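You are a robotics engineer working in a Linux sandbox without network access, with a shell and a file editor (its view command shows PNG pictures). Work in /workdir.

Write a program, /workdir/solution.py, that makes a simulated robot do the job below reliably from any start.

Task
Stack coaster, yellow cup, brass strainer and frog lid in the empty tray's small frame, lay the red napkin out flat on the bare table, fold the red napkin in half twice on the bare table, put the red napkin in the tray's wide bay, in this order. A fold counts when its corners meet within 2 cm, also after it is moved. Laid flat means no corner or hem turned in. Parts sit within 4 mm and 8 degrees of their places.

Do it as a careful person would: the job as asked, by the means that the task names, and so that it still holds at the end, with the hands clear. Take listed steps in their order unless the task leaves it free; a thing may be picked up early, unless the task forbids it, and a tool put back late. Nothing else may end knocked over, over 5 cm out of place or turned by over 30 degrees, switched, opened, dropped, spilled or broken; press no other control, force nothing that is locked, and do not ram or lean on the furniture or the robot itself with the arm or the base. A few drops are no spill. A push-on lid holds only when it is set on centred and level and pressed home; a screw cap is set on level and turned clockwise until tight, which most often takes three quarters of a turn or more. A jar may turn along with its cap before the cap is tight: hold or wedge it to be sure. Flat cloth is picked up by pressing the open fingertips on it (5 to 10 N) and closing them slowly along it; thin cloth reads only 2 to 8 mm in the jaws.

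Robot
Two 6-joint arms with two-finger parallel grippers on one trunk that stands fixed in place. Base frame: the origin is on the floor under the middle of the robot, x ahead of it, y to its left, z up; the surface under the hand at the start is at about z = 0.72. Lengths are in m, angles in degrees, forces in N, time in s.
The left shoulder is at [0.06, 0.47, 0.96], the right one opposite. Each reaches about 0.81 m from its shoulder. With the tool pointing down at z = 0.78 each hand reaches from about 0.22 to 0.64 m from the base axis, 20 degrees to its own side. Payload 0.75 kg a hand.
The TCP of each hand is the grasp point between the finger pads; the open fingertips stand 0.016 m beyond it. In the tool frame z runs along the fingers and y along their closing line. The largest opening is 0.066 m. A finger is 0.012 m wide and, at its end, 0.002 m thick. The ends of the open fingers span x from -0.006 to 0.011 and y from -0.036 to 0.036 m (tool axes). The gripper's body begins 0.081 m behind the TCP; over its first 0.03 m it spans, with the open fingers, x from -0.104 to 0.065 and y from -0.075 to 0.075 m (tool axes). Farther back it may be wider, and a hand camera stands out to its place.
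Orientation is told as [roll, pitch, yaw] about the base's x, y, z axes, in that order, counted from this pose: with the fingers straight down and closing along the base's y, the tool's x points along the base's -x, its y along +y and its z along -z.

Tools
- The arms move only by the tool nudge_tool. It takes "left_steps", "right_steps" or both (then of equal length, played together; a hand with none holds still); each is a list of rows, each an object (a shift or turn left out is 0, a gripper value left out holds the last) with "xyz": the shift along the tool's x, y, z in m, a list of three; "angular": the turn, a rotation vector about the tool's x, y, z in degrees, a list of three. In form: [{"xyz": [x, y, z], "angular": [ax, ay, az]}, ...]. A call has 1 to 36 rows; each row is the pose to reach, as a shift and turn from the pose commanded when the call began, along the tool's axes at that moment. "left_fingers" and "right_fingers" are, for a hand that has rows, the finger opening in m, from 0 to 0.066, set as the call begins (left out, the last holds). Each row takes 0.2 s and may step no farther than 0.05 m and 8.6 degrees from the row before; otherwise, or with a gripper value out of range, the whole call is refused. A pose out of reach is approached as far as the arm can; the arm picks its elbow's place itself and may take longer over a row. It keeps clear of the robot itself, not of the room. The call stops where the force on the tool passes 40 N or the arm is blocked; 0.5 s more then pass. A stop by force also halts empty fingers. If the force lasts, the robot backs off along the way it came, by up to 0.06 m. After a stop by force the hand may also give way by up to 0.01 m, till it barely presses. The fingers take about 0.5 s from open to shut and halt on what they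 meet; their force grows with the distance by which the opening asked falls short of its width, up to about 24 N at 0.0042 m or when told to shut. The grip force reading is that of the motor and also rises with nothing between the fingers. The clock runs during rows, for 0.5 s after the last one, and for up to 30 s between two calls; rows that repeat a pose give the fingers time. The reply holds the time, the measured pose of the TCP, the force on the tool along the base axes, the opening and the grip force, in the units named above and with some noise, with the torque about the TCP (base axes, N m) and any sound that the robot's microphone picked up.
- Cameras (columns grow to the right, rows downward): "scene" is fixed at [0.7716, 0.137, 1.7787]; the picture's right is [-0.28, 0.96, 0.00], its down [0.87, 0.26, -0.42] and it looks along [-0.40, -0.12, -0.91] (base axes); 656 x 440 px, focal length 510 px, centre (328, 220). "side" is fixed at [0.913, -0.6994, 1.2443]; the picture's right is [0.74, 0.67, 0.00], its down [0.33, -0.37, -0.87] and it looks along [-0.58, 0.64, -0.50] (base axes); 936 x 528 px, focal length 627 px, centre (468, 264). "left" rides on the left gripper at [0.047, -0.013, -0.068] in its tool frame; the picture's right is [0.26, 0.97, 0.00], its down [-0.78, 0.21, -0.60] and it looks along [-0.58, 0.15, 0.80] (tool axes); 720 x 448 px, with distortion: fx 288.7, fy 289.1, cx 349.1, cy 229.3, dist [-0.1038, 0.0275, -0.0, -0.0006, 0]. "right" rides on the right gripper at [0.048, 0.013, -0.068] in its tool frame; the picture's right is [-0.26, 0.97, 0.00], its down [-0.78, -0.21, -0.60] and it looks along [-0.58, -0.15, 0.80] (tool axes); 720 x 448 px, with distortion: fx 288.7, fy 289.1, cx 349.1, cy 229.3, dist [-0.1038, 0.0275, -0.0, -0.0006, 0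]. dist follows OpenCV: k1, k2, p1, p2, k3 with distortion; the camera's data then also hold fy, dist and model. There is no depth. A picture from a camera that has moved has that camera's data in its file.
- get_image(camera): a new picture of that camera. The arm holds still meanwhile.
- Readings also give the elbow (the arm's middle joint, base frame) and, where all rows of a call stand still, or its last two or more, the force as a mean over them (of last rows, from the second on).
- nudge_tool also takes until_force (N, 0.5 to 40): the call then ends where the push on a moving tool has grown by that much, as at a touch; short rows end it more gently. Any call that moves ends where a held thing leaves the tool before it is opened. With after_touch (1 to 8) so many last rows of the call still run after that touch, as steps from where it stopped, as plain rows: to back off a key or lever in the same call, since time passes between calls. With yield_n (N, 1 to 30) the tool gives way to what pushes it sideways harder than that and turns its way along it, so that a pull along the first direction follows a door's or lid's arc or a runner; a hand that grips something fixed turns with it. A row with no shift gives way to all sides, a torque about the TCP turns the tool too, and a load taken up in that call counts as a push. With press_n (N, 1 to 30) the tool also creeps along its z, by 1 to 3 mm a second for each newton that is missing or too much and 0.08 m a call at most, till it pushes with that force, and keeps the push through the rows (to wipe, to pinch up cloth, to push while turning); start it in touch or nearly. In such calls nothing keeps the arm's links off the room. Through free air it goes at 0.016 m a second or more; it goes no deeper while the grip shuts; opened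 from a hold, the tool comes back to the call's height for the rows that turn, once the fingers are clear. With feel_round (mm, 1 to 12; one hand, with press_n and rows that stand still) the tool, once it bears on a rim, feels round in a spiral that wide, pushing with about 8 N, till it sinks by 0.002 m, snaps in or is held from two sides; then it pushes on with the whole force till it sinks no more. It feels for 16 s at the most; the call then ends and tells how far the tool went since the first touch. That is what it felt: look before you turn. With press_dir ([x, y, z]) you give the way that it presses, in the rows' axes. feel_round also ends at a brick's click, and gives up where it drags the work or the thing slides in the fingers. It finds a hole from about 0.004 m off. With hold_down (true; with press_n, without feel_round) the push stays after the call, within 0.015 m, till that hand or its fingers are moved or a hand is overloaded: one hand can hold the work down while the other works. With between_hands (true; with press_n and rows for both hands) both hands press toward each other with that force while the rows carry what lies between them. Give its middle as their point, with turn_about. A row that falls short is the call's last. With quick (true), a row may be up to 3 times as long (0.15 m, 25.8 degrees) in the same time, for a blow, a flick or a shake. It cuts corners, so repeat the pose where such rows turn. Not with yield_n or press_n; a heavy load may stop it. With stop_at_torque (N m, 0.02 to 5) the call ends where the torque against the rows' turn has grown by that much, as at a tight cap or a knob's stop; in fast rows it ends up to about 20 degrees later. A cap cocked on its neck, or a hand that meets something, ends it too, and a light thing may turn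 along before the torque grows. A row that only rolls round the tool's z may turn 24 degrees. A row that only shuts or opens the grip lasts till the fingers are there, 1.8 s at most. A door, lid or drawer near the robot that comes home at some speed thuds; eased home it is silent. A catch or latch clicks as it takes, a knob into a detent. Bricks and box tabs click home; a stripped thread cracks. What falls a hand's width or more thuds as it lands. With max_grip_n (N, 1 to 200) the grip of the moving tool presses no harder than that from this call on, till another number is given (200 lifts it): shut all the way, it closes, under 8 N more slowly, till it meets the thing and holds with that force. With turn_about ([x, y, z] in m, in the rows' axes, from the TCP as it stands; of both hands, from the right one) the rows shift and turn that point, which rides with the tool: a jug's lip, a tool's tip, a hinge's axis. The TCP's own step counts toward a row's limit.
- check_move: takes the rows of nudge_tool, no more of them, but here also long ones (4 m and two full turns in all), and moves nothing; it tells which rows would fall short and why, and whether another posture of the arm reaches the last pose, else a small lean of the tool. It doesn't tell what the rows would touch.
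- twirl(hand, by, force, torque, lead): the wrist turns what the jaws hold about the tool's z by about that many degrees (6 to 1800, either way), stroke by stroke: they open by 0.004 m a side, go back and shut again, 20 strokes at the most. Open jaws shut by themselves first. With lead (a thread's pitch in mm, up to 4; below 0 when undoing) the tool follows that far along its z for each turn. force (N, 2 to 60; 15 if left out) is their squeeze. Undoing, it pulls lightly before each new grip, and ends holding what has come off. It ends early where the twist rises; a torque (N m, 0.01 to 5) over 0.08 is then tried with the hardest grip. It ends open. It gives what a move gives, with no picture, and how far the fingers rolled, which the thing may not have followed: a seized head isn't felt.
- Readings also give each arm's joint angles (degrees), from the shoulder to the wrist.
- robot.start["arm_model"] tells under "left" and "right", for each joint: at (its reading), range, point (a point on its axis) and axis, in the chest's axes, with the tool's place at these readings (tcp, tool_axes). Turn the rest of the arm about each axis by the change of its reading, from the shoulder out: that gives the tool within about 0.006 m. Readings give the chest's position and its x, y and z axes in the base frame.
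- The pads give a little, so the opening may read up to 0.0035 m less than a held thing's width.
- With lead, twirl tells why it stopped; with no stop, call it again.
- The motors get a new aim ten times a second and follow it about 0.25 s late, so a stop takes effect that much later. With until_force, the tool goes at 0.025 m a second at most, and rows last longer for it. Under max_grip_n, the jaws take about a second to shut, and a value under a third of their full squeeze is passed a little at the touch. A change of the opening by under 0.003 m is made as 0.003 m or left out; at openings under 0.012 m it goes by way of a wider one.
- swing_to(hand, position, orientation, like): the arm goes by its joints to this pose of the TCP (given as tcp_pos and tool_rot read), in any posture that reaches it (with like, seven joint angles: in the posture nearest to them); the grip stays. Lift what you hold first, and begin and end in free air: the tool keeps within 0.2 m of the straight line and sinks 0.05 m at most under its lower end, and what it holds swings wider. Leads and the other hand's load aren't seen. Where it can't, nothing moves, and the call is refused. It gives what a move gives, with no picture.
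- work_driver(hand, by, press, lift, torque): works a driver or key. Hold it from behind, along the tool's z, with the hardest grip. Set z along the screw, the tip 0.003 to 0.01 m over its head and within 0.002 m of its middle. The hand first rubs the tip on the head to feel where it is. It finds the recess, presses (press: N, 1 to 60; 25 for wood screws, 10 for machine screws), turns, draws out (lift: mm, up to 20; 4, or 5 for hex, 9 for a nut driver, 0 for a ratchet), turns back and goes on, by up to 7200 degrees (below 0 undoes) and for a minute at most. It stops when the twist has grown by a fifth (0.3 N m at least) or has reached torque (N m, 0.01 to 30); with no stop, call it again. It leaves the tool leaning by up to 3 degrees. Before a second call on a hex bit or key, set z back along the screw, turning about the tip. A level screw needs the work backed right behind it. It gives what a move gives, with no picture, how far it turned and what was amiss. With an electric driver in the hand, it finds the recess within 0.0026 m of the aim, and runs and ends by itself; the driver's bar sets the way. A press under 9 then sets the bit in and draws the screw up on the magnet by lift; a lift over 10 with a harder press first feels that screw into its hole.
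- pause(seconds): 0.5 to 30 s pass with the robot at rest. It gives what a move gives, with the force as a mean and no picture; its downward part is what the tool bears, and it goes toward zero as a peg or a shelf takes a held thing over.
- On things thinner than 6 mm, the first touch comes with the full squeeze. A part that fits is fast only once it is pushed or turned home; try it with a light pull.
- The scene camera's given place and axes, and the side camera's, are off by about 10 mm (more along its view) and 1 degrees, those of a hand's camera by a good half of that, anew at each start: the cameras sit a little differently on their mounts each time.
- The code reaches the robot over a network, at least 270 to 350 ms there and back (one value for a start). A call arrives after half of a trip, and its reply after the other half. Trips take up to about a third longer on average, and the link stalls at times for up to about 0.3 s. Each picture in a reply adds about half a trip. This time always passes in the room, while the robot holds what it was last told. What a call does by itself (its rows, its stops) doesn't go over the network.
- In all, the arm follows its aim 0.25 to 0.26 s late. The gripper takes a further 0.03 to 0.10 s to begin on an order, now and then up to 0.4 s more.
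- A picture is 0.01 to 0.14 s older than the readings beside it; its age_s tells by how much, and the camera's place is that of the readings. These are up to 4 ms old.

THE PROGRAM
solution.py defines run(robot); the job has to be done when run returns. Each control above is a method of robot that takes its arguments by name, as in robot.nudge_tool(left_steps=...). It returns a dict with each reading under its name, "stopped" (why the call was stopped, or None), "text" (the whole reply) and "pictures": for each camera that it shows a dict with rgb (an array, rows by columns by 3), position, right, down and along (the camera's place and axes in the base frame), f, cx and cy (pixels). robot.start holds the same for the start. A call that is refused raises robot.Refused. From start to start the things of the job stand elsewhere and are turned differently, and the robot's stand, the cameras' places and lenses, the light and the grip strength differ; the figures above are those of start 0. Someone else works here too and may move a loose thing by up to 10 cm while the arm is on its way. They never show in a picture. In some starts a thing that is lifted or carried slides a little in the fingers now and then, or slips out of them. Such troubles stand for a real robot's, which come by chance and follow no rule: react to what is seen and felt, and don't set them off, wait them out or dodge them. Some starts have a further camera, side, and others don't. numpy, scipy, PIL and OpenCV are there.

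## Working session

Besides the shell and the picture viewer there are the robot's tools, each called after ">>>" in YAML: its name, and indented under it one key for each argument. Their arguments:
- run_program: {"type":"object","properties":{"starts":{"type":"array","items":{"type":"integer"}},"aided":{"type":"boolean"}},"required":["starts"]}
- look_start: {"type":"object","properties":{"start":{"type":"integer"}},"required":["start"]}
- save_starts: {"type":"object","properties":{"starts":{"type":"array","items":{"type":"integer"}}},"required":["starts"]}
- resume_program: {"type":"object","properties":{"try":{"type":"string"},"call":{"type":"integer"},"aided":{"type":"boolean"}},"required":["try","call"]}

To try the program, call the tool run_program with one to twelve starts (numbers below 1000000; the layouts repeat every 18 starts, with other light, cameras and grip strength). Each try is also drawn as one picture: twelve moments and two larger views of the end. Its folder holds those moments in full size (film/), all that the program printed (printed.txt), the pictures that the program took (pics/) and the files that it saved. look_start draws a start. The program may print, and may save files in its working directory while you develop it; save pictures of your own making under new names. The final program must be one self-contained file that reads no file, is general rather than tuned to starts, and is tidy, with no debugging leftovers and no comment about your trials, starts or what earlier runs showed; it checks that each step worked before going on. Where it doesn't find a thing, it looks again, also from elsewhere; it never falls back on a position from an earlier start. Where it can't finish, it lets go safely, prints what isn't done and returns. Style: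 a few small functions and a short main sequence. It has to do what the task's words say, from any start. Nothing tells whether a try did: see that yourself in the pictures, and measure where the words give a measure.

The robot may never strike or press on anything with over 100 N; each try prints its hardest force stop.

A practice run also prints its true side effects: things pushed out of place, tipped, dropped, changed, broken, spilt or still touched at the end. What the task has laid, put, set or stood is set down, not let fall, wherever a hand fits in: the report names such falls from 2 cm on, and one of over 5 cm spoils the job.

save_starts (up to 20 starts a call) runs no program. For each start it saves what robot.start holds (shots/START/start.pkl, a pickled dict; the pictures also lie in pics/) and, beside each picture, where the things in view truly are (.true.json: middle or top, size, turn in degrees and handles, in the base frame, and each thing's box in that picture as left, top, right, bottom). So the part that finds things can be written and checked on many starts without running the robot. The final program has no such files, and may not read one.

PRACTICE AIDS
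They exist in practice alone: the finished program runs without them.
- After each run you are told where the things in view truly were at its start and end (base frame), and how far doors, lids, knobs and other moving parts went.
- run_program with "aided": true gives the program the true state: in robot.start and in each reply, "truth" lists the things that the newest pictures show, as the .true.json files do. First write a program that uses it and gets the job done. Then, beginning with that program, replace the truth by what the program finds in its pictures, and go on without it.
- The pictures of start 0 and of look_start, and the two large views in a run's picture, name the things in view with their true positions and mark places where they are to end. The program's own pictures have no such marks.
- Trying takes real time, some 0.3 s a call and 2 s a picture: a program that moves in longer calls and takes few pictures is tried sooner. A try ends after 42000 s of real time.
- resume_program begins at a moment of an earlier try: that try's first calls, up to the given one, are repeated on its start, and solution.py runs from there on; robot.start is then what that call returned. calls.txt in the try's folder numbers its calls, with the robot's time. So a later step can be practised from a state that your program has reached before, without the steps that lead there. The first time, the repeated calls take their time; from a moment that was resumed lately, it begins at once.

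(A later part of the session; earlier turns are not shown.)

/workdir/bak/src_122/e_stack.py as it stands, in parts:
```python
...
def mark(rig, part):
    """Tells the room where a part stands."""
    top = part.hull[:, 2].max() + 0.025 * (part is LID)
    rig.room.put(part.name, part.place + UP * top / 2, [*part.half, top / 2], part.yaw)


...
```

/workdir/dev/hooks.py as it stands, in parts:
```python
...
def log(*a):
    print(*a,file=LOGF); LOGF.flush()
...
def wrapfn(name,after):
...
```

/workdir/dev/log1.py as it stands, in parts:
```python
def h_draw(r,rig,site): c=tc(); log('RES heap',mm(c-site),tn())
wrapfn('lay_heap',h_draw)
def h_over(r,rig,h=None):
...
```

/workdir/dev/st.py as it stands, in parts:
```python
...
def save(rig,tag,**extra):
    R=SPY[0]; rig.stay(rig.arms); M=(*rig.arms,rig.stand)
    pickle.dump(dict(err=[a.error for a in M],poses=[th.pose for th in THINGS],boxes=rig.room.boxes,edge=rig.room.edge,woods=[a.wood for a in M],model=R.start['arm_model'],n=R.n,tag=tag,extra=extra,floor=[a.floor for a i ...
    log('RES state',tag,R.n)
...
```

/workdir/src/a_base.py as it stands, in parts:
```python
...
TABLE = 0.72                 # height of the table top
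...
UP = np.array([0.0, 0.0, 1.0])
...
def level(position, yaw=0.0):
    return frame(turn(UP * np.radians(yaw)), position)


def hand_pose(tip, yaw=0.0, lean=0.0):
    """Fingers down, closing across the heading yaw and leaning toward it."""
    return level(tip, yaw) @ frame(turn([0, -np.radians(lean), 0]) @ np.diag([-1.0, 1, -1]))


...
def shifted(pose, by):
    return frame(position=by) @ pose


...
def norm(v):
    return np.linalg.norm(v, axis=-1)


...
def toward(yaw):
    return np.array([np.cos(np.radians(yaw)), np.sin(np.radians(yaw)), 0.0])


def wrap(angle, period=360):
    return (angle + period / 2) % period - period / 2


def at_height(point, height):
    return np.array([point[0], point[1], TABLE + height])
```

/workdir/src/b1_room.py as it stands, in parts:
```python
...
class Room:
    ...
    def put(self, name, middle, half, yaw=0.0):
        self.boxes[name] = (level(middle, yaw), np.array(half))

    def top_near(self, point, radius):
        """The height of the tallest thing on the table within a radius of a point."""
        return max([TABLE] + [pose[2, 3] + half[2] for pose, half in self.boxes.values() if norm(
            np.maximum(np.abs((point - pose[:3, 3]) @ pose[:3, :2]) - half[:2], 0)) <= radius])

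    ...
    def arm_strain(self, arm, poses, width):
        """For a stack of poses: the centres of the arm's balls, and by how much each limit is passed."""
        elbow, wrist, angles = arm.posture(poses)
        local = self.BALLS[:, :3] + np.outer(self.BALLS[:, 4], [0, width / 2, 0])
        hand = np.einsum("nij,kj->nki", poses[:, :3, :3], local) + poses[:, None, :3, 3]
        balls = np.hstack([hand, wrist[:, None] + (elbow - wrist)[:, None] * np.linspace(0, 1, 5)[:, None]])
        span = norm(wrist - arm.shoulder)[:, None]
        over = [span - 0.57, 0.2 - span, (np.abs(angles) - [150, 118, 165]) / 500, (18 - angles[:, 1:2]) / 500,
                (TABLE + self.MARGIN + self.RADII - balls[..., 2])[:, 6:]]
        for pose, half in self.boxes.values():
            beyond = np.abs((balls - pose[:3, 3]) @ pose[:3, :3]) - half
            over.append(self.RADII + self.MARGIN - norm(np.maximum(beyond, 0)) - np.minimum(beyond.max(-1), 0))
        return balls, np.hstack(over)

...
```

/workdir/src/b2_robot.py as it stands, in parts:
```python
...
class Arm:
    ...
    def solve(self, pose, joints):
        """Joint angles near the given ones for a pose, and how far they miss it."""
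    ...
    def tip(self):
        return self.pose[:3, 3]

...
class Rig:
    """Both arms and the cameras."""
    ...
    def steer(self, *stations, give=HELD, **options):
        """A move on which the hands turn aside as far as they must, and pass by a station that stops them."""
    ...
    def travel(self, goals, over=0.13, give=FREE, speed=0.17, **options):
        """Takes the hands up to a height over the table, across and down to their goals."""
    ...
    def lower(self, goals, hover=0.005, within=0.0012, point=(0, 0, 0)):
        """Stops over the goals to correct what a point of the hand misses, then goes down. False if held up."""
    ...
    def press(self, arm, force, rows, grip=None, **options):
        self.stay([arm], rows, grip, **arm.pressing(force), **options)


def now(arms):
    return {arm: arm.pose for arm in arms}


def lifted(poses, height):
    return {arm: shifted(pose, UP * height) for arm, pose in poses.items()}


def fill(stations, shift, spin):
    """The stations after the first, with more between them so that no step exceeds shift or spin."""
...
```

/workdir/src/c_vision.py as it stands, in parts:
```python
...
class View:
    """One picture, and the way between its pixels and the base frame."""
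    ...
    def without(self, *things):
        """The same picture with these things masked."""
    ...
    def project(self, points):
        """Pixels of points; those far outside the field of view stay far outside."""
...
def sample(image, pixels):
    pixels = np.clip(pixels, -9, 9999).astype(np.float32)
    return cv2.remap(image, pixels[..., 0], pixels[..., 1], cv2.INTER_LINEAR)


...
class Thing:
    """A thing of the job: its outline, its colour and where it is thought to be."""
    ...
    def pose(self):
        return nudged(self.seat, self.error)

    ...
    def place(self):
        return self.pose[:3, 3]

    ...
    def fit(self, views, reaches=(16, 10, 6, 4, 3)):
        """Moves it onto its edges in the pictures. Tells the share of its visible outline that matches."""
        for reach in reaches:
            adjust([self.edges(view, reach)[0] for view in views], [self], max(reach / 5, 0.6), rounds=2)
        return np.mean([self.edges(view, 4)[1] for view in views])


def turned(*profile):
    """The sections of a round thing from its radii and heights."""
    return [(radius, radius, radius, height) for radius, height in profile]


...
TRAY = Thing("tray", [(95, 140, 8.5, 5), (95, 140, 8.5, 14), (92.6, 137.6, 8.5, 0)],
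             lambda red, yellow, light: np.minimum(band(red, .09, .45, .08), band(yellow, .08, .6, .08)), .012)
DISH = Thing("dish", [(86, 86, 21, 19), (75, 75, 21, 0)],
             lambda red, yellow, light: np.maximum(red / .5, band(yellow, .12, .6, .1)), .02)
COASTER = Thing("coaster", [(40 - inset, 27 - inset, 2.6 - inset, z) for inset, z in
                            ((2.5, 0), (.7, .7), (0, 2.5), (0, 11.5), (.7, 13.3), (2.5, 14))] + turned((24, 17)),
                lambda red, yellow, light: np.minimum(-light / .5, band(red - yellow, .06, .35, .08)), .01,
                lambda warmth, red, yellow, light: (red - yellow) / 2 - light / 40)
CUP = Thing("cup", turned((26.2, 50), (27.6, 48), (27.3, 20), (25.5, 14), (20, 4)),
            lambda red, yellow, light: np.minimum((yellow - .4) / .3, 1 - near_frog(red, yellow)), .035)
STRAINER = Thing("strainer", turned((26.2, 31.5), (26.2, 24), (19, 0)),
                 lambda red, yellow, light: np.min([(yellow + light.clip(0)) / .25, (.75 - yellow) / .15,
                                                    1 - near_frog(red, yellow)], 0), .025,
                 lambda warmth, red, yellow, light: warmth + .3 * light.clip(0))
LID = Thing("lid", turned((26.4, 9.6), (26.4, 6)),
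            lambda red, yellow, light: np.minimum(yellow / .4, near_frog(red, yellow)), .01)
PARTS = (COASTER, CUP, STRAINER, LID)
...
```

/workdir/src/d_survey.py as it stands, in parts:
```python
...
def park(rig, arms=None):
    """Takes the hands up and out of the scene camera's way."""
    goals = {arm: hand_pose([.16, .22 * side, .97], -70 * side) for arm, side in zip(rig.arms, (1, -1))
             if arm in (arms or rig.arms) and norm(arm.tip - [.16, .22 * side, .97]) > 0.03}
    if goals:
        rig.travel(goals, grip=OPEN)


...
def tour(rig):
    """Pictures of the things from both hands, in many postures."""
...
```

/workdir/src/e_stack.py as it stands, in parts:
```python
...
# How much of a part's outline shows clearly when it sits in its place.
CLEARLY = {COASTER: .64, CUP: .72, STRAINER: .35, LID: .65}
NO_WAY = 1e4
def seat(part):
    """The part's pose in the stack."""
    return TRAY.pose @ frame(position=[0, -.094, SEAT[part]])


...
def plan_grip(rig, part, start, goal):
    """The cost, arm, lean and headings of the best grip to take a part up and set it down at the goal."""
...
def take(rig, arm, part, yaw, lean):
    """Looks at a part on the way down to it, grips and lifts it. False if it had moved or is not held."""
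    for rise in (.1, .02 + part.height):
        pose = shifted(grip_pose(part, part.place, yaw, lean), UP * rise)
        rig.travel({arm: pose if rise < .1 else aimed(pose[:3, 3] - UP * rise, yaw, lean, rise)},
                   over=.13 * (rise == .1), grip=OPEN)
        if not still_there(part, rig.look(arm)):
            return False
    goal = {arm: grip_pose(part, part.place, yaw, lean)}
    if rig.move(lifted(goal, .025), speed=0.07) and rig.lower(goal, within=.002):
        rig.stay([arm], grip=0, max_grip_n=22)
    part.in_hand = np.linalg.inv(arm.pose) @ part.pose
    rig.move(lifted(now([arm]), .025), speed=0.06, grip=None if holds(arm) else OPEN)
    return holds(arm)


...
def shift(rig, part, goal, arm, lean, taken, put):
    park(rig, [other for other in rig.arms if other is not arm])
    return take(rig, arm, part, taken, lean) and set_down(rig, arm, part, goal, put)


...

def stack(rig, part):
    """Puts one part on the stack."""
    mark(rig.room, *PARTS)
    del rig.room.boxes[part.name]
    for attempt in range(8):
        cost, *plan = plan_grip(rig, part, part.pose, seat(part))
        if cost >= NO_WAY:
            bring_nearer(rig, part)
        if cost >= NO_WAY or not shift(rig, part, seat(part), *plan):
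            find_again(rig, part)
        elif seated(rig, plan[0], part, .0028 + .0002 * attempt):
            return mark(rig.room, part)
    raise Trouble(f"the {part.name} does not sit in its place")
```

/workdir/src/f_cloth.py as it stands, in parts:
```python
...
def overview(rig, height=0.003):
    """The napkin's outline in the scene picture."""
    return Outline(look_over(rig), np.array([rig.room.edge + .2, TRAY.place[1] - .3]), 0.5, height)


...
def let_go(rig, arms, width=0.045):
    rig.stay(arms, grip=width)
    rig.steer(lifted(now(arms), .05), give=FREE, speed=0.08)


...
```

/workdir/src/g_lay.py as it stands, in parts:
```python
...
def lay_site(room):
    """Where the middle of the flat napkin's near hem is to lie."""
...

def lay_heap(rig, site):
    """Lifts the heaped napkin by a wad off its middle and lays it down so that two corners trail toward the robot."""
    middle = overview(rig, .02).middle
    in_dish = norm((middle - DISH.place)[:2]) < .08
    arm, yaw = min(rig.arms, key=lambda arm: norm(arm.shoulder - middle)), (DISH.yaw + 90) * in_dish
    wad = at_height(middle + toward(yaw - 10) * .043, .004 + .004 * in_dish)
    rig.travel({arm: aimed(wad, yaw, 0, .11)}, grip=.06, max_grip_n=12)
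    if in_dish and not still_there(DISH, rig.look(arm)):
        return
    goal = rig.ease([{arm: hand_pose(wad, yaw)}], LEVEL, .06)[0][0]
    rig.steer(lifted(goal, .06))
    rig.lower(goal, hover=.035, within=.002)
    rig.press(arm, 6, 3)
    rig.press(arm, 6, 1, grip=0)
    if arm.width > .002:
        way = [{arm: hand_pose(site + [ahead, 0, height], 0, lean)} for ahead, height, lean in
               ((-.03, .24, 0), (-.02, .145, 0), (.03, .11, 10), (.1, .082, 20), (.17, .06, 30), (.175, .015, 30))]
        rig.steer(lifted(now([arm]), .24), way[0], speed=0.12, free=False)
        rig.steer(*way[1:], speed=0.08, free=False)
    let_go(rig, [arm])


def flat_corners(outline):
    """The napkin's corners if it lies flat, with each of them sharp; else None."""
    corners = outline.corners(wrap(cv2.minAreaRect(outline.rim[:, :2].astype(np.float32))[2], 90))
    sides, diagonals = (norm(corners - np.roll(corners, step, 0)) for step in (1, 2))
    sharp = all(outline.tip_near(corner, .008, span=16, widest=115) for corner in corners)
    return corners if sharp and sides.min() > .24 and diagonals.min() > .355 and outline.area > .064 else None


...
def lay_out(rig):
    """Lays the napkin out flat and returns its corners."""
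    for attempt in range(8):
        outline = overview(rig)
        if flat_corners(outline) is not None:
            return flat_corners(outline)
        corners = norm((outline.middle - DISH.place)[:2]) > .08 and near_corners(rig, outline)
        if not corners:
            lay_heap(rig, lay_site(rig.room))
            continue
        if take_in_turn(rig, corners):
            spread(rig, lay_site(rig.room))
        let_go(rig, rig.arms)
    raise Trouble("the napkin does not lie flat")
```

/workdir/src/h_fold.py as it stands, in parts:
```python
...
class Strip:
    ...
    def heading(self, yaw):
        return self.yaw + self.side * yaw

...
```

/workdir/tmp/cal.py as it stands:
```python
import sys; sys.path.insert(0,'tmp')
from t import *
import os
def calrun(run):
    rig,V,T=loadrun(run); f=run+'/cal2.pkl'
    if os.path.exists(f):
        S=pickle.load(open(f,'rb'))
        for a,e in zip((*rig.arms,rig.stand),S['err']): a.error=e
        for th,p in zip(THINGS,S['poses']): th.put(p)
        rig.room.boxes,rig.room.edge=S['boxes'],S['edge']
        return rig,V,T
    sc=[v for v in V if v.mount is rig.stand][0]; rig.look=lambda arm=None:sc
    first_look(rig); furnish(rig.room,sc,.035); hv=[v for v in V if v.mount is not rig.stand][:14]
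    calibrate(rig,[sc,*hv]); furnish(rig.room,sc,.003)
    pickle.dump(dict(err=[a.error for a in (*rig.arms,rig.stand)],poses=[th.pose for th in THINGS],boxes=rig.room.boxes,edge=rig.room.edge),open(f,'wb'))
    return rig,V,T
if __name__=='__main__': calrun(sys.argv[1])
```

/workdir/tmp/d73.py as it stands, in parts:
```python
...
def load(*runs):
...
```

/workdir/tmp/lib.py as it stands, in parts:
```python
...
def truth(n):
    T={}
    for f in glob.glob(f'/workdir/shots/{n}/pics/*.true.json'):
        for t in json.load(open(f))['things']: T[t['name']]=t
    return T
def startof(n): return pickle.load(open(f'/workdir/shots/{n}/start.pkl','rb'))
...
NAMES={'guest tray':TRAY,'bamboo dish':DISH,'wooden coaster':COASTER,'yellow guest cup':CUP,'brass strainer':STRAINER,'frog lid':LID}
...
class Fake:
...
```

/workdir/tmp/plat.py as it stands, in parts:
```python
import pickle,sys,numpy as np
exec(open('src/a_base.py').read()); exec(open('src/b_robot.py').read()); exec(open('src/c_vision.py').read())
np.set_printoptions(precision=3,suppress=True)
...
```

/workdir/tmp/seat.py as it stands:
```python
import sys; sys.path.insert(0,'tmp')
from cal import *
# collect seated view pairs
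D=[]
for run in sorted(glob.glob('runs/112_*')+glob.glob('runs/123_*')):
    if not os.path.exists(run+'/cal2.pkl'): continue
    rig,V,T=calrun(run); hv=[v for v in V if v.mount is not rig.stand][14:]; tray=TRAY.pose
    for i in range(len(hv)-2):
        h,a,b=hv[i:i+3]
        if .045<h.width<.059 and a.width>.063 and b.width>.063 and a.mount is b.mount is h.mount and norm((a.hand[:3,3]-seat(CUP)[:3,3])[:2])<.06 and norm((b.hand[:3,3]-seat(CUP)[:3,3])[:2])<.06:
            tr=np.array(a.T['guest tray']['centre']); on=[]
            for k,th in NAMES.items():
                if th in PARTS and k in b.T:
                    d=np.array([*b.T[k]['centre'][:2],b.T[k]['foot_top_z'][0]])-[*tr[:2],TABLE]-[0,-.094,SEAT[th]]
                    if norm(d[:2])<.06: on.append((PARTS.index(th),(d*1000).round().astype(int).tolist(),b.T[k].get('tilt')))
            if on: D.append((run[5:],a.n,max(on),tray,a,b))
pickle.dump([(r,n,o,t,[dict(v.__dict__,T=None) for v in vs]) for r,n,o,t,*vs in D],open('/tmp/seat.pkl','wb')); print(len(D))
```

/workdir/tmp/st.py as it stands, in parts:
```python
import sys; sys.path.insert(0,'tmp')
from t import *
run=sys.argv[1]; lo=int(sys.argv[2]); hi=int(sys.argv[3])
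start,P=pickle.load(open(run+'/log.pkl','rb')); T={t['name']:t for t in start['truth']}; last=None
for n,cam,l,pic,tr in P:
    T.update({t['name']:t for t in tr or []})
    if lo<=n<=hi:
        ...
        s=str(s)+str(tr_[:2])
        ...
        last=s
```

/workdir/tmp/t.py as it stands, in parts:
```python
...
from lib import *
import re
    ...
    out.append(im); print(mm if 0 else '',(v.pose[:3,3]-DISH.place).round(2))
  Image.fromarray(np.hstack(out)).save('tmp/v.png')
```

```bash
cd /workdir && rm /tmp/seat.pkl && sed -i "s/D.append((run\[5:\],a.n,max(on),tray,a,b))/D.append((run[5:],a.n,max(on),tray,[{k:(x.astype(np.uint8) if k=='clear' else x) for k,x in v.__dict__.items() if k not in('T','tints','warmth')} for v in (a,b)]))/; s/^pickle.dump.*/pickle.dump(D,open('\/tmp\/seat.pkl','wb')); print(len(D))/" tmp/seat.py && python3 tmp/seat.py 2>&1 | tail -3
cat > tmp/seat2.py <<'E'
import sys; sys.path.insert(0,'tmp')
from cal import *
def mk(d):
    v=View.__new__(View); v.__dict__.update(d); v.clear=v.clear.astype(np.float32)
    soft = cv2.GaussianBlur(v.rgb.astype(np.float32), (0, 0), 0.7); logs = np.log(soft + 8)
    v.warmth = (soft[..., 0] - soft[..., 2]) / (soft.sum(2) + 10)
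    v.tints = np.dstack([logs[..., 0] - logs[..., 1], logs[..., 1] - logs[..., 2], np.log(soft.mean(2) + 8)]); return v
def data(k):
    for run,n,(i,d,tilt),tray,vs in pickle.load(open('/tmp/seat.pkl','rb')):
        if i==k: yield run,n,d,tilt,tray,[mk(v) for v in vs]
if __name__=='__main__':
  for k in map(int,sys.argv[1]):
    part=PARTS[k]; print(part.name); out=[]
    for run,n,d,tilt,tray,views in data(k):
        TRAY.put(tray, TRAY.LYING / 4); TRAY.fit([view.without(part) for view in views]); sway = .12 if part is CUP else .005
        part.put(seat(part), np.array([.003, .003, .001, sway, sway, .03])); sh=part.fit(views, (8, 5, 4, 3))
        out.append(f"{run[:3]}_{run[9:]} {d[0]},{d[1]},{d[2]},t{tilt}>{part.error[0]*1000:.0f},{part.error[1]*1000:.0f},t{np.degrees(norm(part.error[3:5])):.0f} {sh:.2f}")
    print(' | '.join(out))
E
python3 tmp/seat2.py 0123 2>&1 | tail -9
```

```text
119
coaster
112_0 0,0,0,t0>-0,-0,t0 0.82 | 112_10 1,-1,0,t0>1,-0,t0 0.68 | 112_12 -7,0,4,t0>-3,1,t0 0.45 | 112_12 2,0,0,t0>0,1,t0 0.78 | 112_17 1,1,0,t0>-0,1,t0 0.80 | 112_2 0,-1,0,t0>-1,-0,t0 0.77 | 112_3 -1,1,0,t0>-1,1,t0 0.89 | 112_4 1,1,0,t0>-1,1,t0 0.81 | 112_5 1,0,0,t0>-1,0,t0 0.67 | 112_6 1,1,0,t0>0,2,t0 0.88 | 112_8 6,-2,0,t3>-1,-1,t0 0.45 | 112_8 -1,0,0,t0>-1,1,t0 0.91 | 112_9 1,0,0,t0>0,1,t0 0.80 | 123_18 0,-1,0,t0>0,0,t0 0.70 | 123_19 -1,-4,0,t4>-1,-0,t0 0.39 | 123_19 0,0,0,t0>-1,0,t0 0.79 | 123_20 1,0,0,t0>-1,-0,t0 0.74 | 123_21 -1,-1,0,t0>-1,-0,t0 0.76 | 123_23 2,-2,0,t0>-0,-1,t0 0.65 | 123_23 -1,1,0,t0>-1,1,t0 0.79 | 123_24 1,0,0,t0>-0,0,t0 0.87 | 123_25 1,-1,0,t0>-0,-0,t0 0.77 | 123_27 1,-1,0,t0>0,-0,t0 0.73 | 123_28 0,0,0,t0>-0,0,t0 0.89 | 123_30 -1,1,4,t0>-2,0,t0 0.34 | 123_30 1,-2,0,t0>0,-1,t0 0.69 | 123_34 6,-2,4,t0>-0,0,t0 0.46 | 123_34 10,-2,4,t0>-1,0,t0 0.46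 | 123_34 12,2,0,t3>-1,1,t0 0.57 | 123_34 16,-1,0,t3>-0,0,t0 0.45 | 123_34 18,-2,0,t4>-1,0,t0 0.50 | 123_34 18,-1,0,t4>-0,0,t0 0.48 | 123_34 19,1,0,t4>-1,1,t0 0.59 | 123_34 -1,-2,0,t0>-0,0,t0 0.46 | 123_35 0,1,0,t0>-0,2,t0 0.80
cup
112_0 -1,0,0,t0>-1,0,t1 0.93 | 112_10 0,0,-1,t6>-2,0,t4 0.79 | 112_10 -1,-1,0,t0>-1,-1,t1 0.95 | 112_12 -1,-2,0,t0>-1,-1,t1 0.86 | 112_17 0,-1,0,t0>-0,-0,t0 0.91 | 112_2 0,-2,0,t0>-0,-2,t2 0.95 | 112_3 -1,2,0,t0>-1,2,t1 0.86 | 112_4 1,-2,0,t0>1,-1,t1 0.92 | 112_5 1,0,0,t0>0,0,t1 0.84 | 112_6 1,-1,0,t0>-0,-0,t1 0.90 | 112_8 -1,0,0,t0>-1,2,t2 0.86 | 112_9 1,2,0,t0>1,1,t1 0.52 | 112_9 0,0,-2,t5>-0,-2,t4 0.77 | 112_9 -2,1,0,t0>-2,-0,t2 0.90 | 123_18 1,-2,0,t0>0,-1,t1 0.86 | 123_19 1,-1,0,t0>0,0,t2 0.89 | 123_20 1,0,0,t0>1,1,t3 0.75 | 123_21 0,-1,0,t0>-1,-1,t1 0.94 | 123_23 -2,-1,0,t0>-1,1,t1 0.89 | 123_24 2,-2,0,t0>2,-2,t1 0.81 | 123_25 0,0,-1,t5>-2,-2,t3 0.79 | 123_25 1,0,0,t0>0,-1,t1 0.82 | 123_27 -32,40,-22,t38>0,0,t2 0.04 | 123_28 0,1,0,t0>-1,1,t1 0.95 | 123_30 -2,-1,0,t0>-2,-1,t1 0.92 | 123_35 0,0,-1,t5>-2,1,t3 0.59 | 123_35 -1,-1,0,t0>-1,-1,t2 0.89
strainer
112_0 0,0,0,t0>-1,0,t0 0.55 | 112_10 -3,0,0,t0>-2,-0,t0 0.48 | 112_12 0,-1,0,t0>-1,-1,t0 0.42 | 112_17 -2,-1,0,t0>-1,0,t0 0.43 | 112_2 1,-1,0,t0>-1,-0,t0 0.47 | 112_3 -2,3,0,t0>-1,2,t0 0.38 | 112_4 1,0,0,t0>-1,1,t0 0.21 | 112_4 2,-1,0,t0>-1,-0,t0 0.33 | 112_4 2,0,0,t0>-0,1,t0 0.39 | 112_5 1,-1,0,t0>-1,-0,t0 0.48 | 112_6 1,0,0,t0>-1,0,t0 0.50 | 112_8 0,1,0,t0>-0,1,t0 0.44 | 112_9 -1,2,0,t0>-2,2,t0 0.52 | 123_18 -1,0,0,t0>-1,1,t0 0.50 | 123_19 3,0,0,t0>-1,0,t0 0.45 | 123_20 -1,0,0,t0>-2,-2,t0 0.27 | 123_20 -1,-1,0,t0>-1,-1,t0 0.24 | 123_20 0,1,0,t0>-1,-1,t0 0.28 | 123_20 12,-2,3,t0>4,-0,t0 0.20 | 123_20 -1,0,-2,t6>-0,-1,t0 0.17 | 123_20 11,5,3,t0>2,3,t0 0.17 | 123_20 0,-1,-3,t8>-1,-1,t0 0.33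 | 123_20 -1,-2,-2,t7>-2,-2,t0 0.21 | 123_21 -3,-2,0,t0>-2,-1,t0 0.43 | 123_23 0,-1,0,t0>-1,-0,t0 0.45 | 123_24 0,-1,0,t0>-0,-1,t0 0.52 | 123_25 0,0,0,t0>-2,-1,t0 0.32 | 123_28 0,2,0,t0>-1,2,t0 0.58 | 123_30 1,-1,0,t0>-0,-1,t0 0.36 | 123_35 2,-1,0,t0>1,0,t0 0.50
lid
112_0 -1,-2,1,t0>-1,-1,t0 0.73 | 112_10 -3,-1,1,t0>-3,-0,t0 0.76 | 112_12 0,-1,1,t0>-1,0,t0 0.80 | 112_17 -1,0,1,t0>-1,1,t0 0.73 | 112_2 0,-1,1,t0>-2,0,t0 0.71 | 112_3 -1,4,1,t0>-1,4,t0 0.77 | 112_3 -2,2,1,t0>-3,2,t0 0.70 | 112_3 -2,2,1,t0>-2,3,t0 0.74 | 112_3 -1,-1,1,t0>-1,-1,t0 0.83 | 112_4 2,-3,1,t0>1,-2,t0 0.62 | 112_4 1,-1,1,t0>-0,0,t0 0.85 | 112_5 1,1,1,t0>-1,2,t0 0.84 | 112_6 1,-1,1,t0>-1,1,t0 0.73 | 112_8 0,0,1,t0>-1,1,t0 0.78 | 112_9 0,1,1,t0>-0,1,t0 0.77 | 123_18 0,-3,1,t0>-1,-2,t0 0.78 | 123_19 1,0,1,t0>-1,0,t0 0.65 | 123_19 1,0,1,t0>-1,-0,t0 0.58 | 123_19 -1,-2,1,t0>-2,-2,t0 0.78 | 123_21 -2,-2,1,t0>-2,-2,t0 0.75 | 123_21 -1,0,1,t0>-1,0,t0 0.89 | 123_23 -1,1,1,t0>-2,2,t0 0.82 | 123_24 -1,-1,1,t0>-2,-0,t0 0.72 | 123_28 -1,1,1,t0>-2,2,t0 0.75 | 123_30 1,0,1,t0>-0,1,t0 0.71 | 123_35 2,1,1,t0>1,3,t0 0.67 | 123_35 0,-3,1,t0>-1,-1,t0 0.73
```

```bash
cd /workdir && cat > tmp/a.py <<'E'
import sys; sys.path.insert(0,'tmp')
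from seat2 import *
D=list(data(2))
for r,z,con in ((16.5,31.5,lambda w,r,y,l:-l/3),(17.5,31.5,lambda w,r,y,l:-l/3),(17,31.5,lambda w,r,y,l:-l/3+w)):
    B=Thing('b',turned((r,z)),None,0,con); out=[]
    for run,n,d,tilt,tray,views in D:
        TRAY.put(tray, TRAY.LYING / 4); TRAY.fit([view.without(STRAINER) for view in views]) if 0 else 0
        B.put(seat(STRAINER), np.array([.003, .003, .001, .005,.005, .03])); sh=B.fit(views, (12,8, 5, 4, 3))
        out.append(f"{d[0]},{d[1]},{d[2]},t{tilt}>{B.error[0]*1000:.0f},{B.error[1]*1000:.0f},{B.error[2]*1000:.0f} {sh:.2f}")
    print(r,' | '.join(out))
E
python3 tmp/a.py 2>&1 | tail -4
```

```text
16.5 0,0,0,t0>-2,-2,1 0.40 | -3,0,0,t0>1,-0,1 0.33 | 0,-1,0,t0>-0,3,1 0.34 | -2,-1,0,t0>1,0,1 0.32 | 1,-1,0,t0>-1,1,1 0.35 | -2,3,0,t0>-1,0,0 0.33 | 1,0,0,t0>-1,-2,0 0.32 | 2,-1,0,t0>0,-3,0 0.32 | 2,0,0,t0>-0,-3,0 0.41 | 1,-1,0,t0>-1,3,1 0.36 | 1,0,0,t0>-0,-2,1 0.38 | 0,1,0,t0>-0,1,1 0.39 | -1,2,0,t0>0,-1,0 0.31 | -1,0,0,t0>2,-1,1 0.30 | 3,0,0,t0>1,-1,-0 0.33 | -1,0,0,t0>1,2,1 0.29 | -1,-1,0,t0>1,1,1 0.31 | 0,1,0,t0>2,2,1 0.29 | 12,-2,3,t0>0,0,-0 0.16 | -1,0,-2,t6>1,-1,1 0.35 | 11,5,3,t0>1,-0,-0 0.15 | 0,-1,-3,t8>2,0,1 0.24 | -1,-2,-2,t7>0,1,1 0.26 | -3,-2,0,t0>-0,-0,0 0.36 | 0,-1,0,t0>-0,-2,0 0.35 | 0,-1,0,t0>-1,-1,0 0.41 | 0,0,0,t0>-2,0,-0 0.47 | 0,2,0,t0>-0,-1,0 0.38 | 1,-1,0,t0>-1,-1,-0 0.35 | 2,-1,0,t0>1,-1,1 0.36
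17.5 0,0,0,t0>-1,-2,1 0.43 | -3,0,0,t0>-0,-1,1 0.40 | 0,-1,0,t0>-2,1,1 0.40 | -2,-1,0,t0>-1,0,1 0.40 | 1,-1,0,t0>-0,0,1 0.35 | -2,3,0,t0>-1,1,0 0.39 | 1,0,0,t0>-1,-3,1 0.39 | 2,-1,0,t0>1,-4,1 0.39 | 2,0,0,t0>1,-3,1 0.41 | 1,-1,0,t0>-1,2,1 0.39 | 1,0,0,t0>1,-3,1 0.44 | 0,1,0,t0>0,2,0 0.43 | -1,2,0,t0>-1,-0,0 0.38 | -1,0,0,t0>-0,-1,1 0.38 | 3,0,0,t0>3,-1,0 0.38 | -1,0,0,t0>-1,1,2 0.41 | -1,-1,0,t0>-1,0,1 0.40 | 0,1,0,t0>1,1,2 0.40 | 12,-2,3,t0>1,-0,0 0.19 | -1,0,-2,t6>-0,-2,0 0.41 | 11,5,3,t0>1,1,0 0.16 | 0,-1,-3,t8>0,-2,1 0.38 | -1,-2,-2,t7>-0,-1,1 0.28 | -3,-2,0,t0>-1,-1,1 0.39 | 0,-1,0,t0>-0,-3,1 0.41 | 0,-1,0,t0>-1,-2,1 0.40 | 0,0,0,t0>-0,0,0 0.38 | 0,2,0,t0>-0,0,0 0.45 | 1,-1,0,t0>-1,-1,-0 0.38 | 2,-1,0,t0>2,-2,1 0.43
17 0,0,0,t0>-1,-2,1 0.44 | -3,0,0,t0>0,-0,1 0.38 | 0,-1,0,t0>-1,2,2 0.46 | -2,-1,0,t0>-0,0,1 0.42 | 1,-1,0,t0>-0,0,1 0.40 | -2,3,0,t0>-1,1,1 0.39 | 1,0,0,t0>-1,-3,1 0.46 | 2,-1,0,t0>1,-3,1 0.43 | 2,0,0,t0>1,-3,1 0.47 | 1,-1,0,t0>-1,2,2 0.50 | 1,0,0,t0>0,-2,1 0.43 | 0,1,0,t0>1,1,0 0.47 | -1,2,0,t0>-0,-0,1 0.41 | -1,0,0,t0>0,-1,1 0.38 | 3,0,0,t0>2,-1,1 0.39 | -1,0,0,t0>-1,1,1 0.40 | -1,-1,0,t0>-1,1,2 0.39 | 0,1,0,t0>1,1,1 0.39 | 12,-2,3,t0>1,1,0 0.21 | -1,0,-2,t6>0,-1,1 0.36 | 11,5,3,t0>1,-0,0 0.14 | 0,-1,-3,t8>1,-1,1 0.36 | -1,-2,-2,t7>0,-0,1 0.31 | -3,-2,0,t0>-1,-1,1 0.40 | 0,-1,0,t0>0,-2,1 0.44 | 0,-1,0,t0>-1,-1,1 0.44 | 0,0,0,t0>-1,0,1 0.52 | 0,2,0,t0>-0,0,0 0.45 | 1,-1,0,t0>-1,-1,0 0.45 | 2,-1,0,t0>1,-2,1 0.50
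```

```bash
cd /workdir && cat > tmp/a.py <<'E'
import sys; sys.path.insert(0,'tmp')
from seat2 import *
D=list(data(2)); T=[]
for i in (0,6,15,26,18,19):
    run,n,d,tilt,tray,views=D[i]; TRAY.put(tray)
    for v in views:
        x,y=np.meshgrid(np.linspace(.04,-.04,260),np.linspace(.04,-.04,260),indexing='ij'); c=seat(STRAINER)[:3,3]+np.array(d)/1000+UP*.0315
        im=sample(v.rgb,v.project(c+np.dstack([x,y,0*x]))).copy()
        for r in (26.2,17): 
            for a in np.arange(0,6.28,.3): cv2.circle(im,(int(130+r*3.25*np.cos(a)),int(130+r*3.25*np.sin(a))),1,(0,0,255),-1)
        T.append(im)
Image.fromarray(np.vstack([np.hstack(T[0::2]),np.hstack(T[1::2])])).save('tmp/v.png')
E
python3 tmp/a.py 2>&1 | tail -4
```

```text
(no output)
```

View /workdir/tmp/v.png

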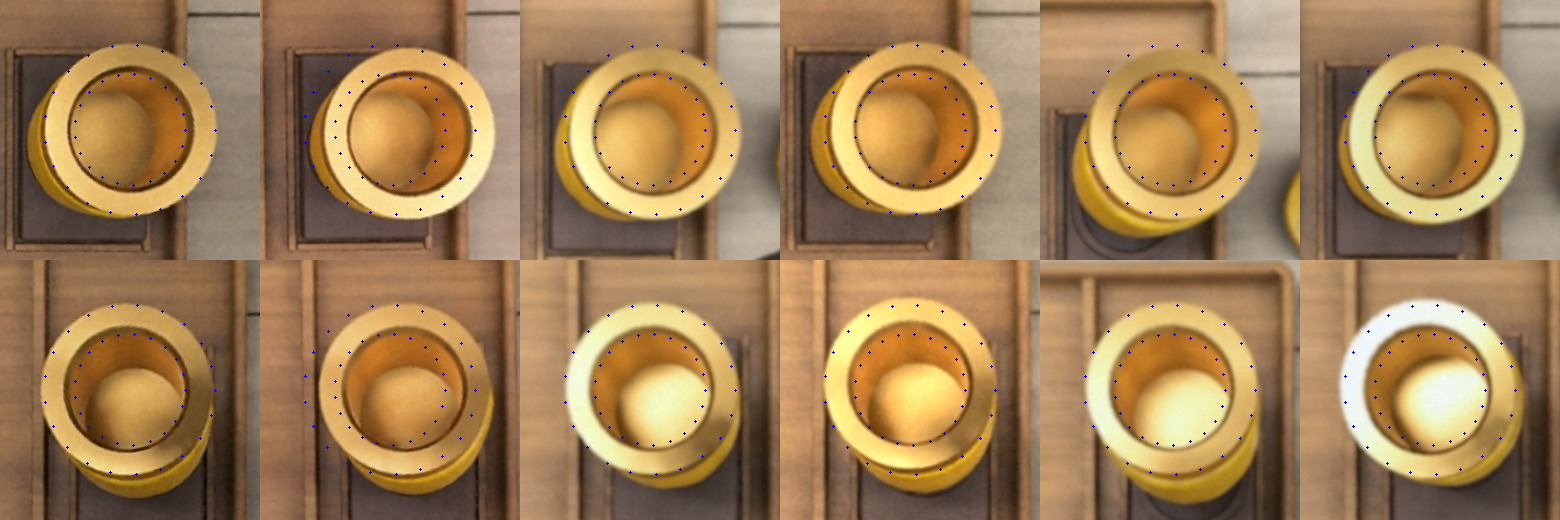

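```bash
cd /workdir && cat > tmp/a.py <<'E'
import sys; sys.path.insert(0,'tmp')
from seat2 import *
D=list(data(2))
for r,z,con in ((19.0,31.5,lambda w,r,y,l:-l/3),(19.6,31.5,lambda w,r,y,l:-l/3)):
    B=Thing('b',turned((r,z)),None,0,con); out=[]
    for run,n,d,tilt,tray,views in D:
        TRAY.put(tray, TRAY.LYING / 4); STRAINER.put(seat(STRAINER)); TRAY.fit([view.without(STRAINER) for view in views])
        B.put(seat(STRAINER), np.array([.003, .003, .001, .005,.005, .03])); sh=B.fit(views, (12,8, 5, 4, 3))
        out.append(f"{d[0]},{d[1]},{d[2]},t{tilt}>{B.error[0]*1000:.0f},{B.error[1]*1000:.0f},{B.error[2]*1000:.0f} {sh:.2f}")
    print(r,' | '.join(out))
E
python3 tmp/a.py 2>&1 | tail -4
```

```text
19.0 0,0,0,t0>-0,1,2 1.00 | -3,0,0,t0>-3,0,3 1.00 | 0,-1,0,t0>-2,-0,3 1.00 | -2,-1,0,t0>-2,-1,2 1.00 | 1,-1,0,t0>-1,-0,2 1.00 | -2,3,0,t0>-3,3,2 1.00 | 1,0,0,t0>-0,1,3 1.00 | 2,-1,0,t0>0,-0,3 1.00 | 2,0,0,t0>1,0,3 1.00 | 1,-1,0,t0>-1,0,3 1.00 | 1,0,0,t0>-0,1,1 0.97 | 0,1,0,t0>-0,2,2 1.00 | -1,2,0,t0>-2,2,3 1.00 | -1,0,0,t0>-1,1,1 0.91 | 3,0,0,t0>1,-0,2 0.86 | -1,0,0,t0>-2,-0,2 0.92 | -1,-1,0,t0>-2,-1,2 0.91 | 0,1,0,t0>-1,1,2 0.85 | 12,-2,3,t0>3,0,-0 0.24 | -1,0,-2,t6>-3,0,3 0.76 | 11,5,3,t0>4,1,-0 0.30 | 0,-1,-3,t8>-3,-0,3 0.74 | -1,-2,-2,t7>-3,-1,3 0.72 | -3,-2,0,t0>-4,-1,3 0.98 | 0,-1,0,t0>-1,0,3 0.99 | 0,-1,0,t0>-1,-0,3 1.00 | 0,0,0,t0>-1,-0,3 1.00 | 0,2,0,t0>-1,2,2 0.98 | 1,-1,0,t0>0,-0,1 0.92 | 2,-1,0,t0>2,0,1 0.85
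19.6 0,0,0,t0>-0,0,1 1.00 | -3,0,0,t0>-2,0,1 0.95 | 0,-1,0,t0>-1,-0,2 0.95 | -2,-1,0,t0>-2,-1,1 1.00 | 1,-1,0,t0>-0,-0,1 0.95 | -2,3,0,t0>-2,3,1 1.00 | 1,0,0,t0>-0,0,2 0.78 | 2,-1,0,t0>1,-0,2 0.82 | 2,0,0,t0>1,0,2 0.81 | 1,-1,0,t0>-1,0,2 1.00 | 1,0,0,t0>-0,1,0 1.00 | 0,1,0,t0>0,1,0 1.00 | -1,2,0,t0>-2,2,1 0.84 | -1,0,0,t0>-1,1,1 1.00 | 3,0,0,t0>1,-0,1 0.88 | -1,0,0,t0>-2,-0,1 0.93 | -1,-1,0,t0>-2,-0,1 0.94 | 0,1,0,t0>-1,1,1 0.90 | 12,-2,3,t0>3,-0,-0 0.26 | -1,0,-2,t6>-2,1,2 0.93 | 11,5,3,t0>3,1,-1 0.26 | 0,-1,-3,t8>-2,-0,2 0.89 | -1,-2,-2,t7>-3,-1,2 0.88 | -3,-2,0,t0>-3,-2,1 0.94 | 0,-1,0,t0>-0,0,1 1.00 | 0,-1,0,t0>-1,-0,2 0.76 | 0,0,0,t0>-0,-0,2 0.94 | 0,2,0,t0>-0,2,-0 1.00 | 1,-1,0,t0>0,-0,0 1.00 | 2,-1,0,t0>2,0,-0 1.00
```

```bash
cd /workdir
python3 - <<'E'
def sub(f,a,b):
    s=open(f).read(); assert s.count(a)==1,(f,a,s.count(a)); open(f,'w').write(s.replace(a,b))
sub('src/b1_room.py','''        over = [span - 0.57, 0.2 - span, (np.abs(angles) - [150, 118, 165]) / 500, (18 - angles[:, 1:2]) / 500,
                (TABLE''','''        down, aside = angles[:, 1:2] * np.cos(np.radians(angles[:, :1])), angles[:, 1:2] * np.sin(np.radians(angles[:, :1]))
        over = [span - 0.57, 0.2 - span, (np.abs(angles[:, 1:]) - [118, 162]) / 500, (29 - down - np.hypot(aside, 10)) / 500,
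                (TABLE''')
sub('src/c_vision.py','''LID = Thing("lid"''','''BORE = Thing("strainer's bore", turned((19.6, 32)), None, .032, lambda warmth, red, yellow, light: -light / 3)
LID = Thing("lid"''')
sub('src/e_stack.py','CLEARLY = {COASTER: .64, CUP: .72, STRAINER: .35, LID: .65}','CLEARLY = {COASTER: .62, CUP: .65, STRAINER: .55, LID: .5}')
sub('src/e_stack.py','''    part.in_hand = np.linalg.inv(arm.pose) @ part.pose
    rig.move(lifted(now''','''    across = level([0, 0, 0], heading(arm.pose[:3, 1]) - 90)
    centred = part.place + across[:3, 1] * ((arm.tip - part.place) @ across[:3, 1])
    part.in_hand = np.linalg.inv(arm.pose) @ shifted(across, centred)
    rig.move(lifted(now''')
a=open('src/e_stack.py').read(); i=a.index('    sway = .12 if part'); j=a.index('def stack(rig')
a=a[:i]+'''    shape, sway = BORE if part is STRAINER else part, .12 if part is CUP else .005
    shape.put(seat(part), np.array([.003, .003, .001, sway, sway, .03]))
    clear = shape.fit(views, (8, 5, 4, 3)) > CLEARLY[part]
    good = clear and norm(shape.error[:2]) < within and norm(shape.error[3:5]) < .056 and abs(shape.error[5]) < .02
    guesses = [(2 * good, shape.pose)]
    for by in [] if good else [0 * UP] + [toward(way) * far for way in range(0, 360, 60) for far in (.007, .015)]:
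        shape.put(shifted(seat(part), by), part.LOOSE * [1, 1, .3, 1, 1, 2])
        guesses.append((shape.fit(views), shape.pose))
    part.put(max(guesses, key=lambda guess: guess[0])[1])
    return good


'''+a[j:]
open('src/e_stack.py','w').write(a)
s=open('src/g_lay.py').read(); i=s.index('def lay_heap'); j=s.index('def flat_corners')
s=s[:i]+'''def take_wad(rig, arm, wad, yaw):
    """Pinches a wad of the heaped napkin lightly, at about this heading."""
    options = [(abs(turn_) + lean, hand_pose(wad, yaw + turn_, lean)) for turn_ in range(-70, 71, 10) for lean in range(0, 41, 5)]
    over = rig.room.arm_strain(arm, np.array([pose for _, pose in options]), .06)[1].max(1)
    goal = options[np.argmin([cost for cost, _ in options] + 1e4 * np.maximum(over + .008, 0))][1]
    rig.travel({arm: shifted(goal, UP * .07)}, grip=.06, max_grip_n=12)
    if rig.room.top_near(wad, 0) > TABLE and not still_there(DISH, rig.look(arm)):
        return False
    rig.lower({arm: goal}, hover=.035, within=.002)
    rig.press(arm, 6, 3)
    rig.press(arm, 6, 1, grip=0)
    return arm.width > .002


def draw_out(rig, site):
    """Draws the napkin low out of the dish and away from the robot, so that two corners trail flat behind."""
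    arm, yaw = rig.right, DISH.yaw + 90
    if take_wad(rig, arm, at_height(overview(rig, .02).middle + toward(yaw - 10) * .043, .008), yaw):
        far = min(site[0] + .18, .52)
        y = min(TRAY.place[1] - .225, arm.shoulder[1] + np.sqrt(.68 ** 2 - (far - arm.shoulder[0]) ** 2))
        start, bend, end = arm.tip, at_height([site[0] + .05, y], .065), at_height([far, y], .05)
        turned_by = heading(arm.pose[:3, 1]) - 90 - yaw
        way = [(at_height(start, .07), yaw), (at_height(.6 * start + .4 * bend, .08), 95), (bend - [0, .03, 0], 85),
               (bend + [.025, 0, 0], 50), (end, 20), (at_height(end, .015), 20)]
        rig.steer(*[{arm: hand_pose(tip, heading_ + turned_by, 10)} for tip, heading_ in way], speed=0.1, free=False)
    let_go(rig, [arm])


'''+s[j:]
s=s.replace("            lay_heap(rig, lay_site(rig.room))\n","            draw_out(rig, lay_site(rig.room))\n")
open('src/g_lay.py','w').write(s)
sub('dev/log1.py',"wrapfn('lay_heap',h_draw)","wrapfn('draw_out',h_draw)")
E
cat > tmp/dry.py <<'E'
import sys; sys.path.insert(0,'tmp')
from lib import *
class Dry(Rig):
    def __init__(s,n):
        Rig.__init__(s,Fake(startof(n))); T=truth(n); s.reset()
        for k,th in NAMES.items():
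            th.put(level([*T[k]['centre'][:2],TABLE],wrap(T[k]['yaw']+90,90 if th is DISH else 180)))
        mark(s.room,TRAY,DISH); s.room.edge=TRAY.place[0]-.128; s.room.put('crate',at_height(TRAY.place+[.344,.231,0],.155),[.203,.203,.158])
    def reset(s): s.j4=s.j6=s.miss=s.worst=0; s.j5=99
    def stat(s):
        r=f"{s.j4:.0f}/{s.j5:.0f}/{s.j6:.0f}"+(f" MISS{s.miss*1000:.0f}" if s.miss>.002 else '')+(f" S{s.worst*1000:.0f}" if s.worst>.003 else ''); s.reset(); return r
    def ease(s,*a,**k):
        e,w=Rig.ease(s,*a,**k); s.worst=max(s.worst,w); return e,w
    def move(s,*st,speed=.14,grip=None,**k):
        for g in fill([now(st[0]),*st],.02,4):
            for a,p in g.items():
                a.joints,m=a.solve(p,a.joints); d=np.degrees(a.joints); s.miss=max(s.miss,m); s.j4=max(s.j4,abs(d[3])); s.j5=min(s.j5,d[4]); s.j6=max(s.j6,abs(d[5]))
                if grip is not None: a.width=max(grip,.003)
        return True
    def stay(s,arms,rows=1,grip=None,**k):
        for a in arms:
            if grip is not None: a.width=.053 if k.get('max_grip_n')==22 else max(grip,.003)
    def look(s,arm=None): return None
def still_there(*a): return True
def in_hand(*a): pass
if __name__=='__main__':
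  import lib; lib.still_there=still_there; lib.in_hand=in_hand
  for n in map(int,sys.argv[1:] or range(18)):
    r=Dry(n); o=[]
    try:
        park(r); tour(r); o.append('tour '+r.stat()); mark(r.room,*PARTS)
        for p in PARTS:
            del r.room.boxes[p.name]; c,*plan=plan_grip(r,p,p.pose,seat(p))
            if c>=NO_WAY: o.append(p.name[:3]+' NOWAY'); p.put(seat(p))
            else: shift(r,p,seat(p),*plan); o.append(f"{p.name[:3]} {plan[0].side[0]}{plan[1]},{plan[2]:.0f},{plan[3]:.0f} "+r.stat())
            mark(r.room,p)
        park(r); r.reset()
        class O: middle=DISH.place
        lib.overview=lambda *a:O; draw_out(r,lay_site(r.room)); o.append('draw '+r.stat()+str(r.right.tip[:2].round(2)))
    except Trouble as e: o.append(str(e)+r.stat())
    print(n,' | '.join(o))
E
time python3 tmp/dry.py 2>&1 | tail -20
```

```text
0 tour 53/16/101 | coa l-10,-106,0 11/46/82 | cup l20,-31,-7 30/23/63 | str l5,-43,-37 21/34/52 | lid l5,-55,-37 0/43/1 | draw 17/36/77[0.47 0.07]
1 tour 46/16/102 | coa l45,18,-180 87/17/158 | cup l10,-29,-37 32/31/156 | str l5,-42,-37 0/42/0 | lid l5,-49,-37 0/42/1 | draw 17/36/81[0.47 0.07]
2 tour 40/17/99 | coa NOWAY | cup l35,-26,-65 65/22/107 | str l10,-43,-25 51/33/92 | lid l5,45,-25 6/50/87 | draw 16/36/79[0.52 0.03]
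3 tour 48/18/98 | coa l-25,-124,-0 28/43/94 | cup l20,-23,-57 28/25/60 | str l35,-40,-67 67/19/112 | lid l5,-43,-57 54/32/96 | draw 15/36/72[0.52 0.03]
4 tour 60/16/98 | coa l5,28,-0 10/34/56 | cup l25,-32,-77 47/26/91 | str l10,-40,-37 34/34/76 | lid l5,-58,-37 0/43/2 | draw 17/36/67[0.47 0.07]
5 tour 48/18/115 | coa l-5,-83,0 9/30/67 | cup l25,-23,-74 51/27/108 | str l5,-38,-24 38/36/92 | lid l5,-53,-24 2/27/12 | draw 17/36/61[0.47 0.07]
6 tour 52/14/99 | coa NOWAY | cup l15,-42,-72 21/24/53 | str l5,-50,-42 15/36/46 | lid l5,-63,-42 0/39/2 | draw 17/36/81[0.47 0.07]
Traceback (most recent call last):
  File "/workdir/tmp/dry.py", line 29, in <module>
    r=Dry(n); o=[]
  File "/workdir/tmp/dry.py", line 7, in __init__
    th.put(level([*T[k]['centre'][:2],TABLE],wrap(T[k]['yaw']+90,90 if th is DISH else 180)))
                   ~^^^
KeyError: 'guest tray'
real	0m13.462s
user	0m13.310s
sys	0m0.132s
```

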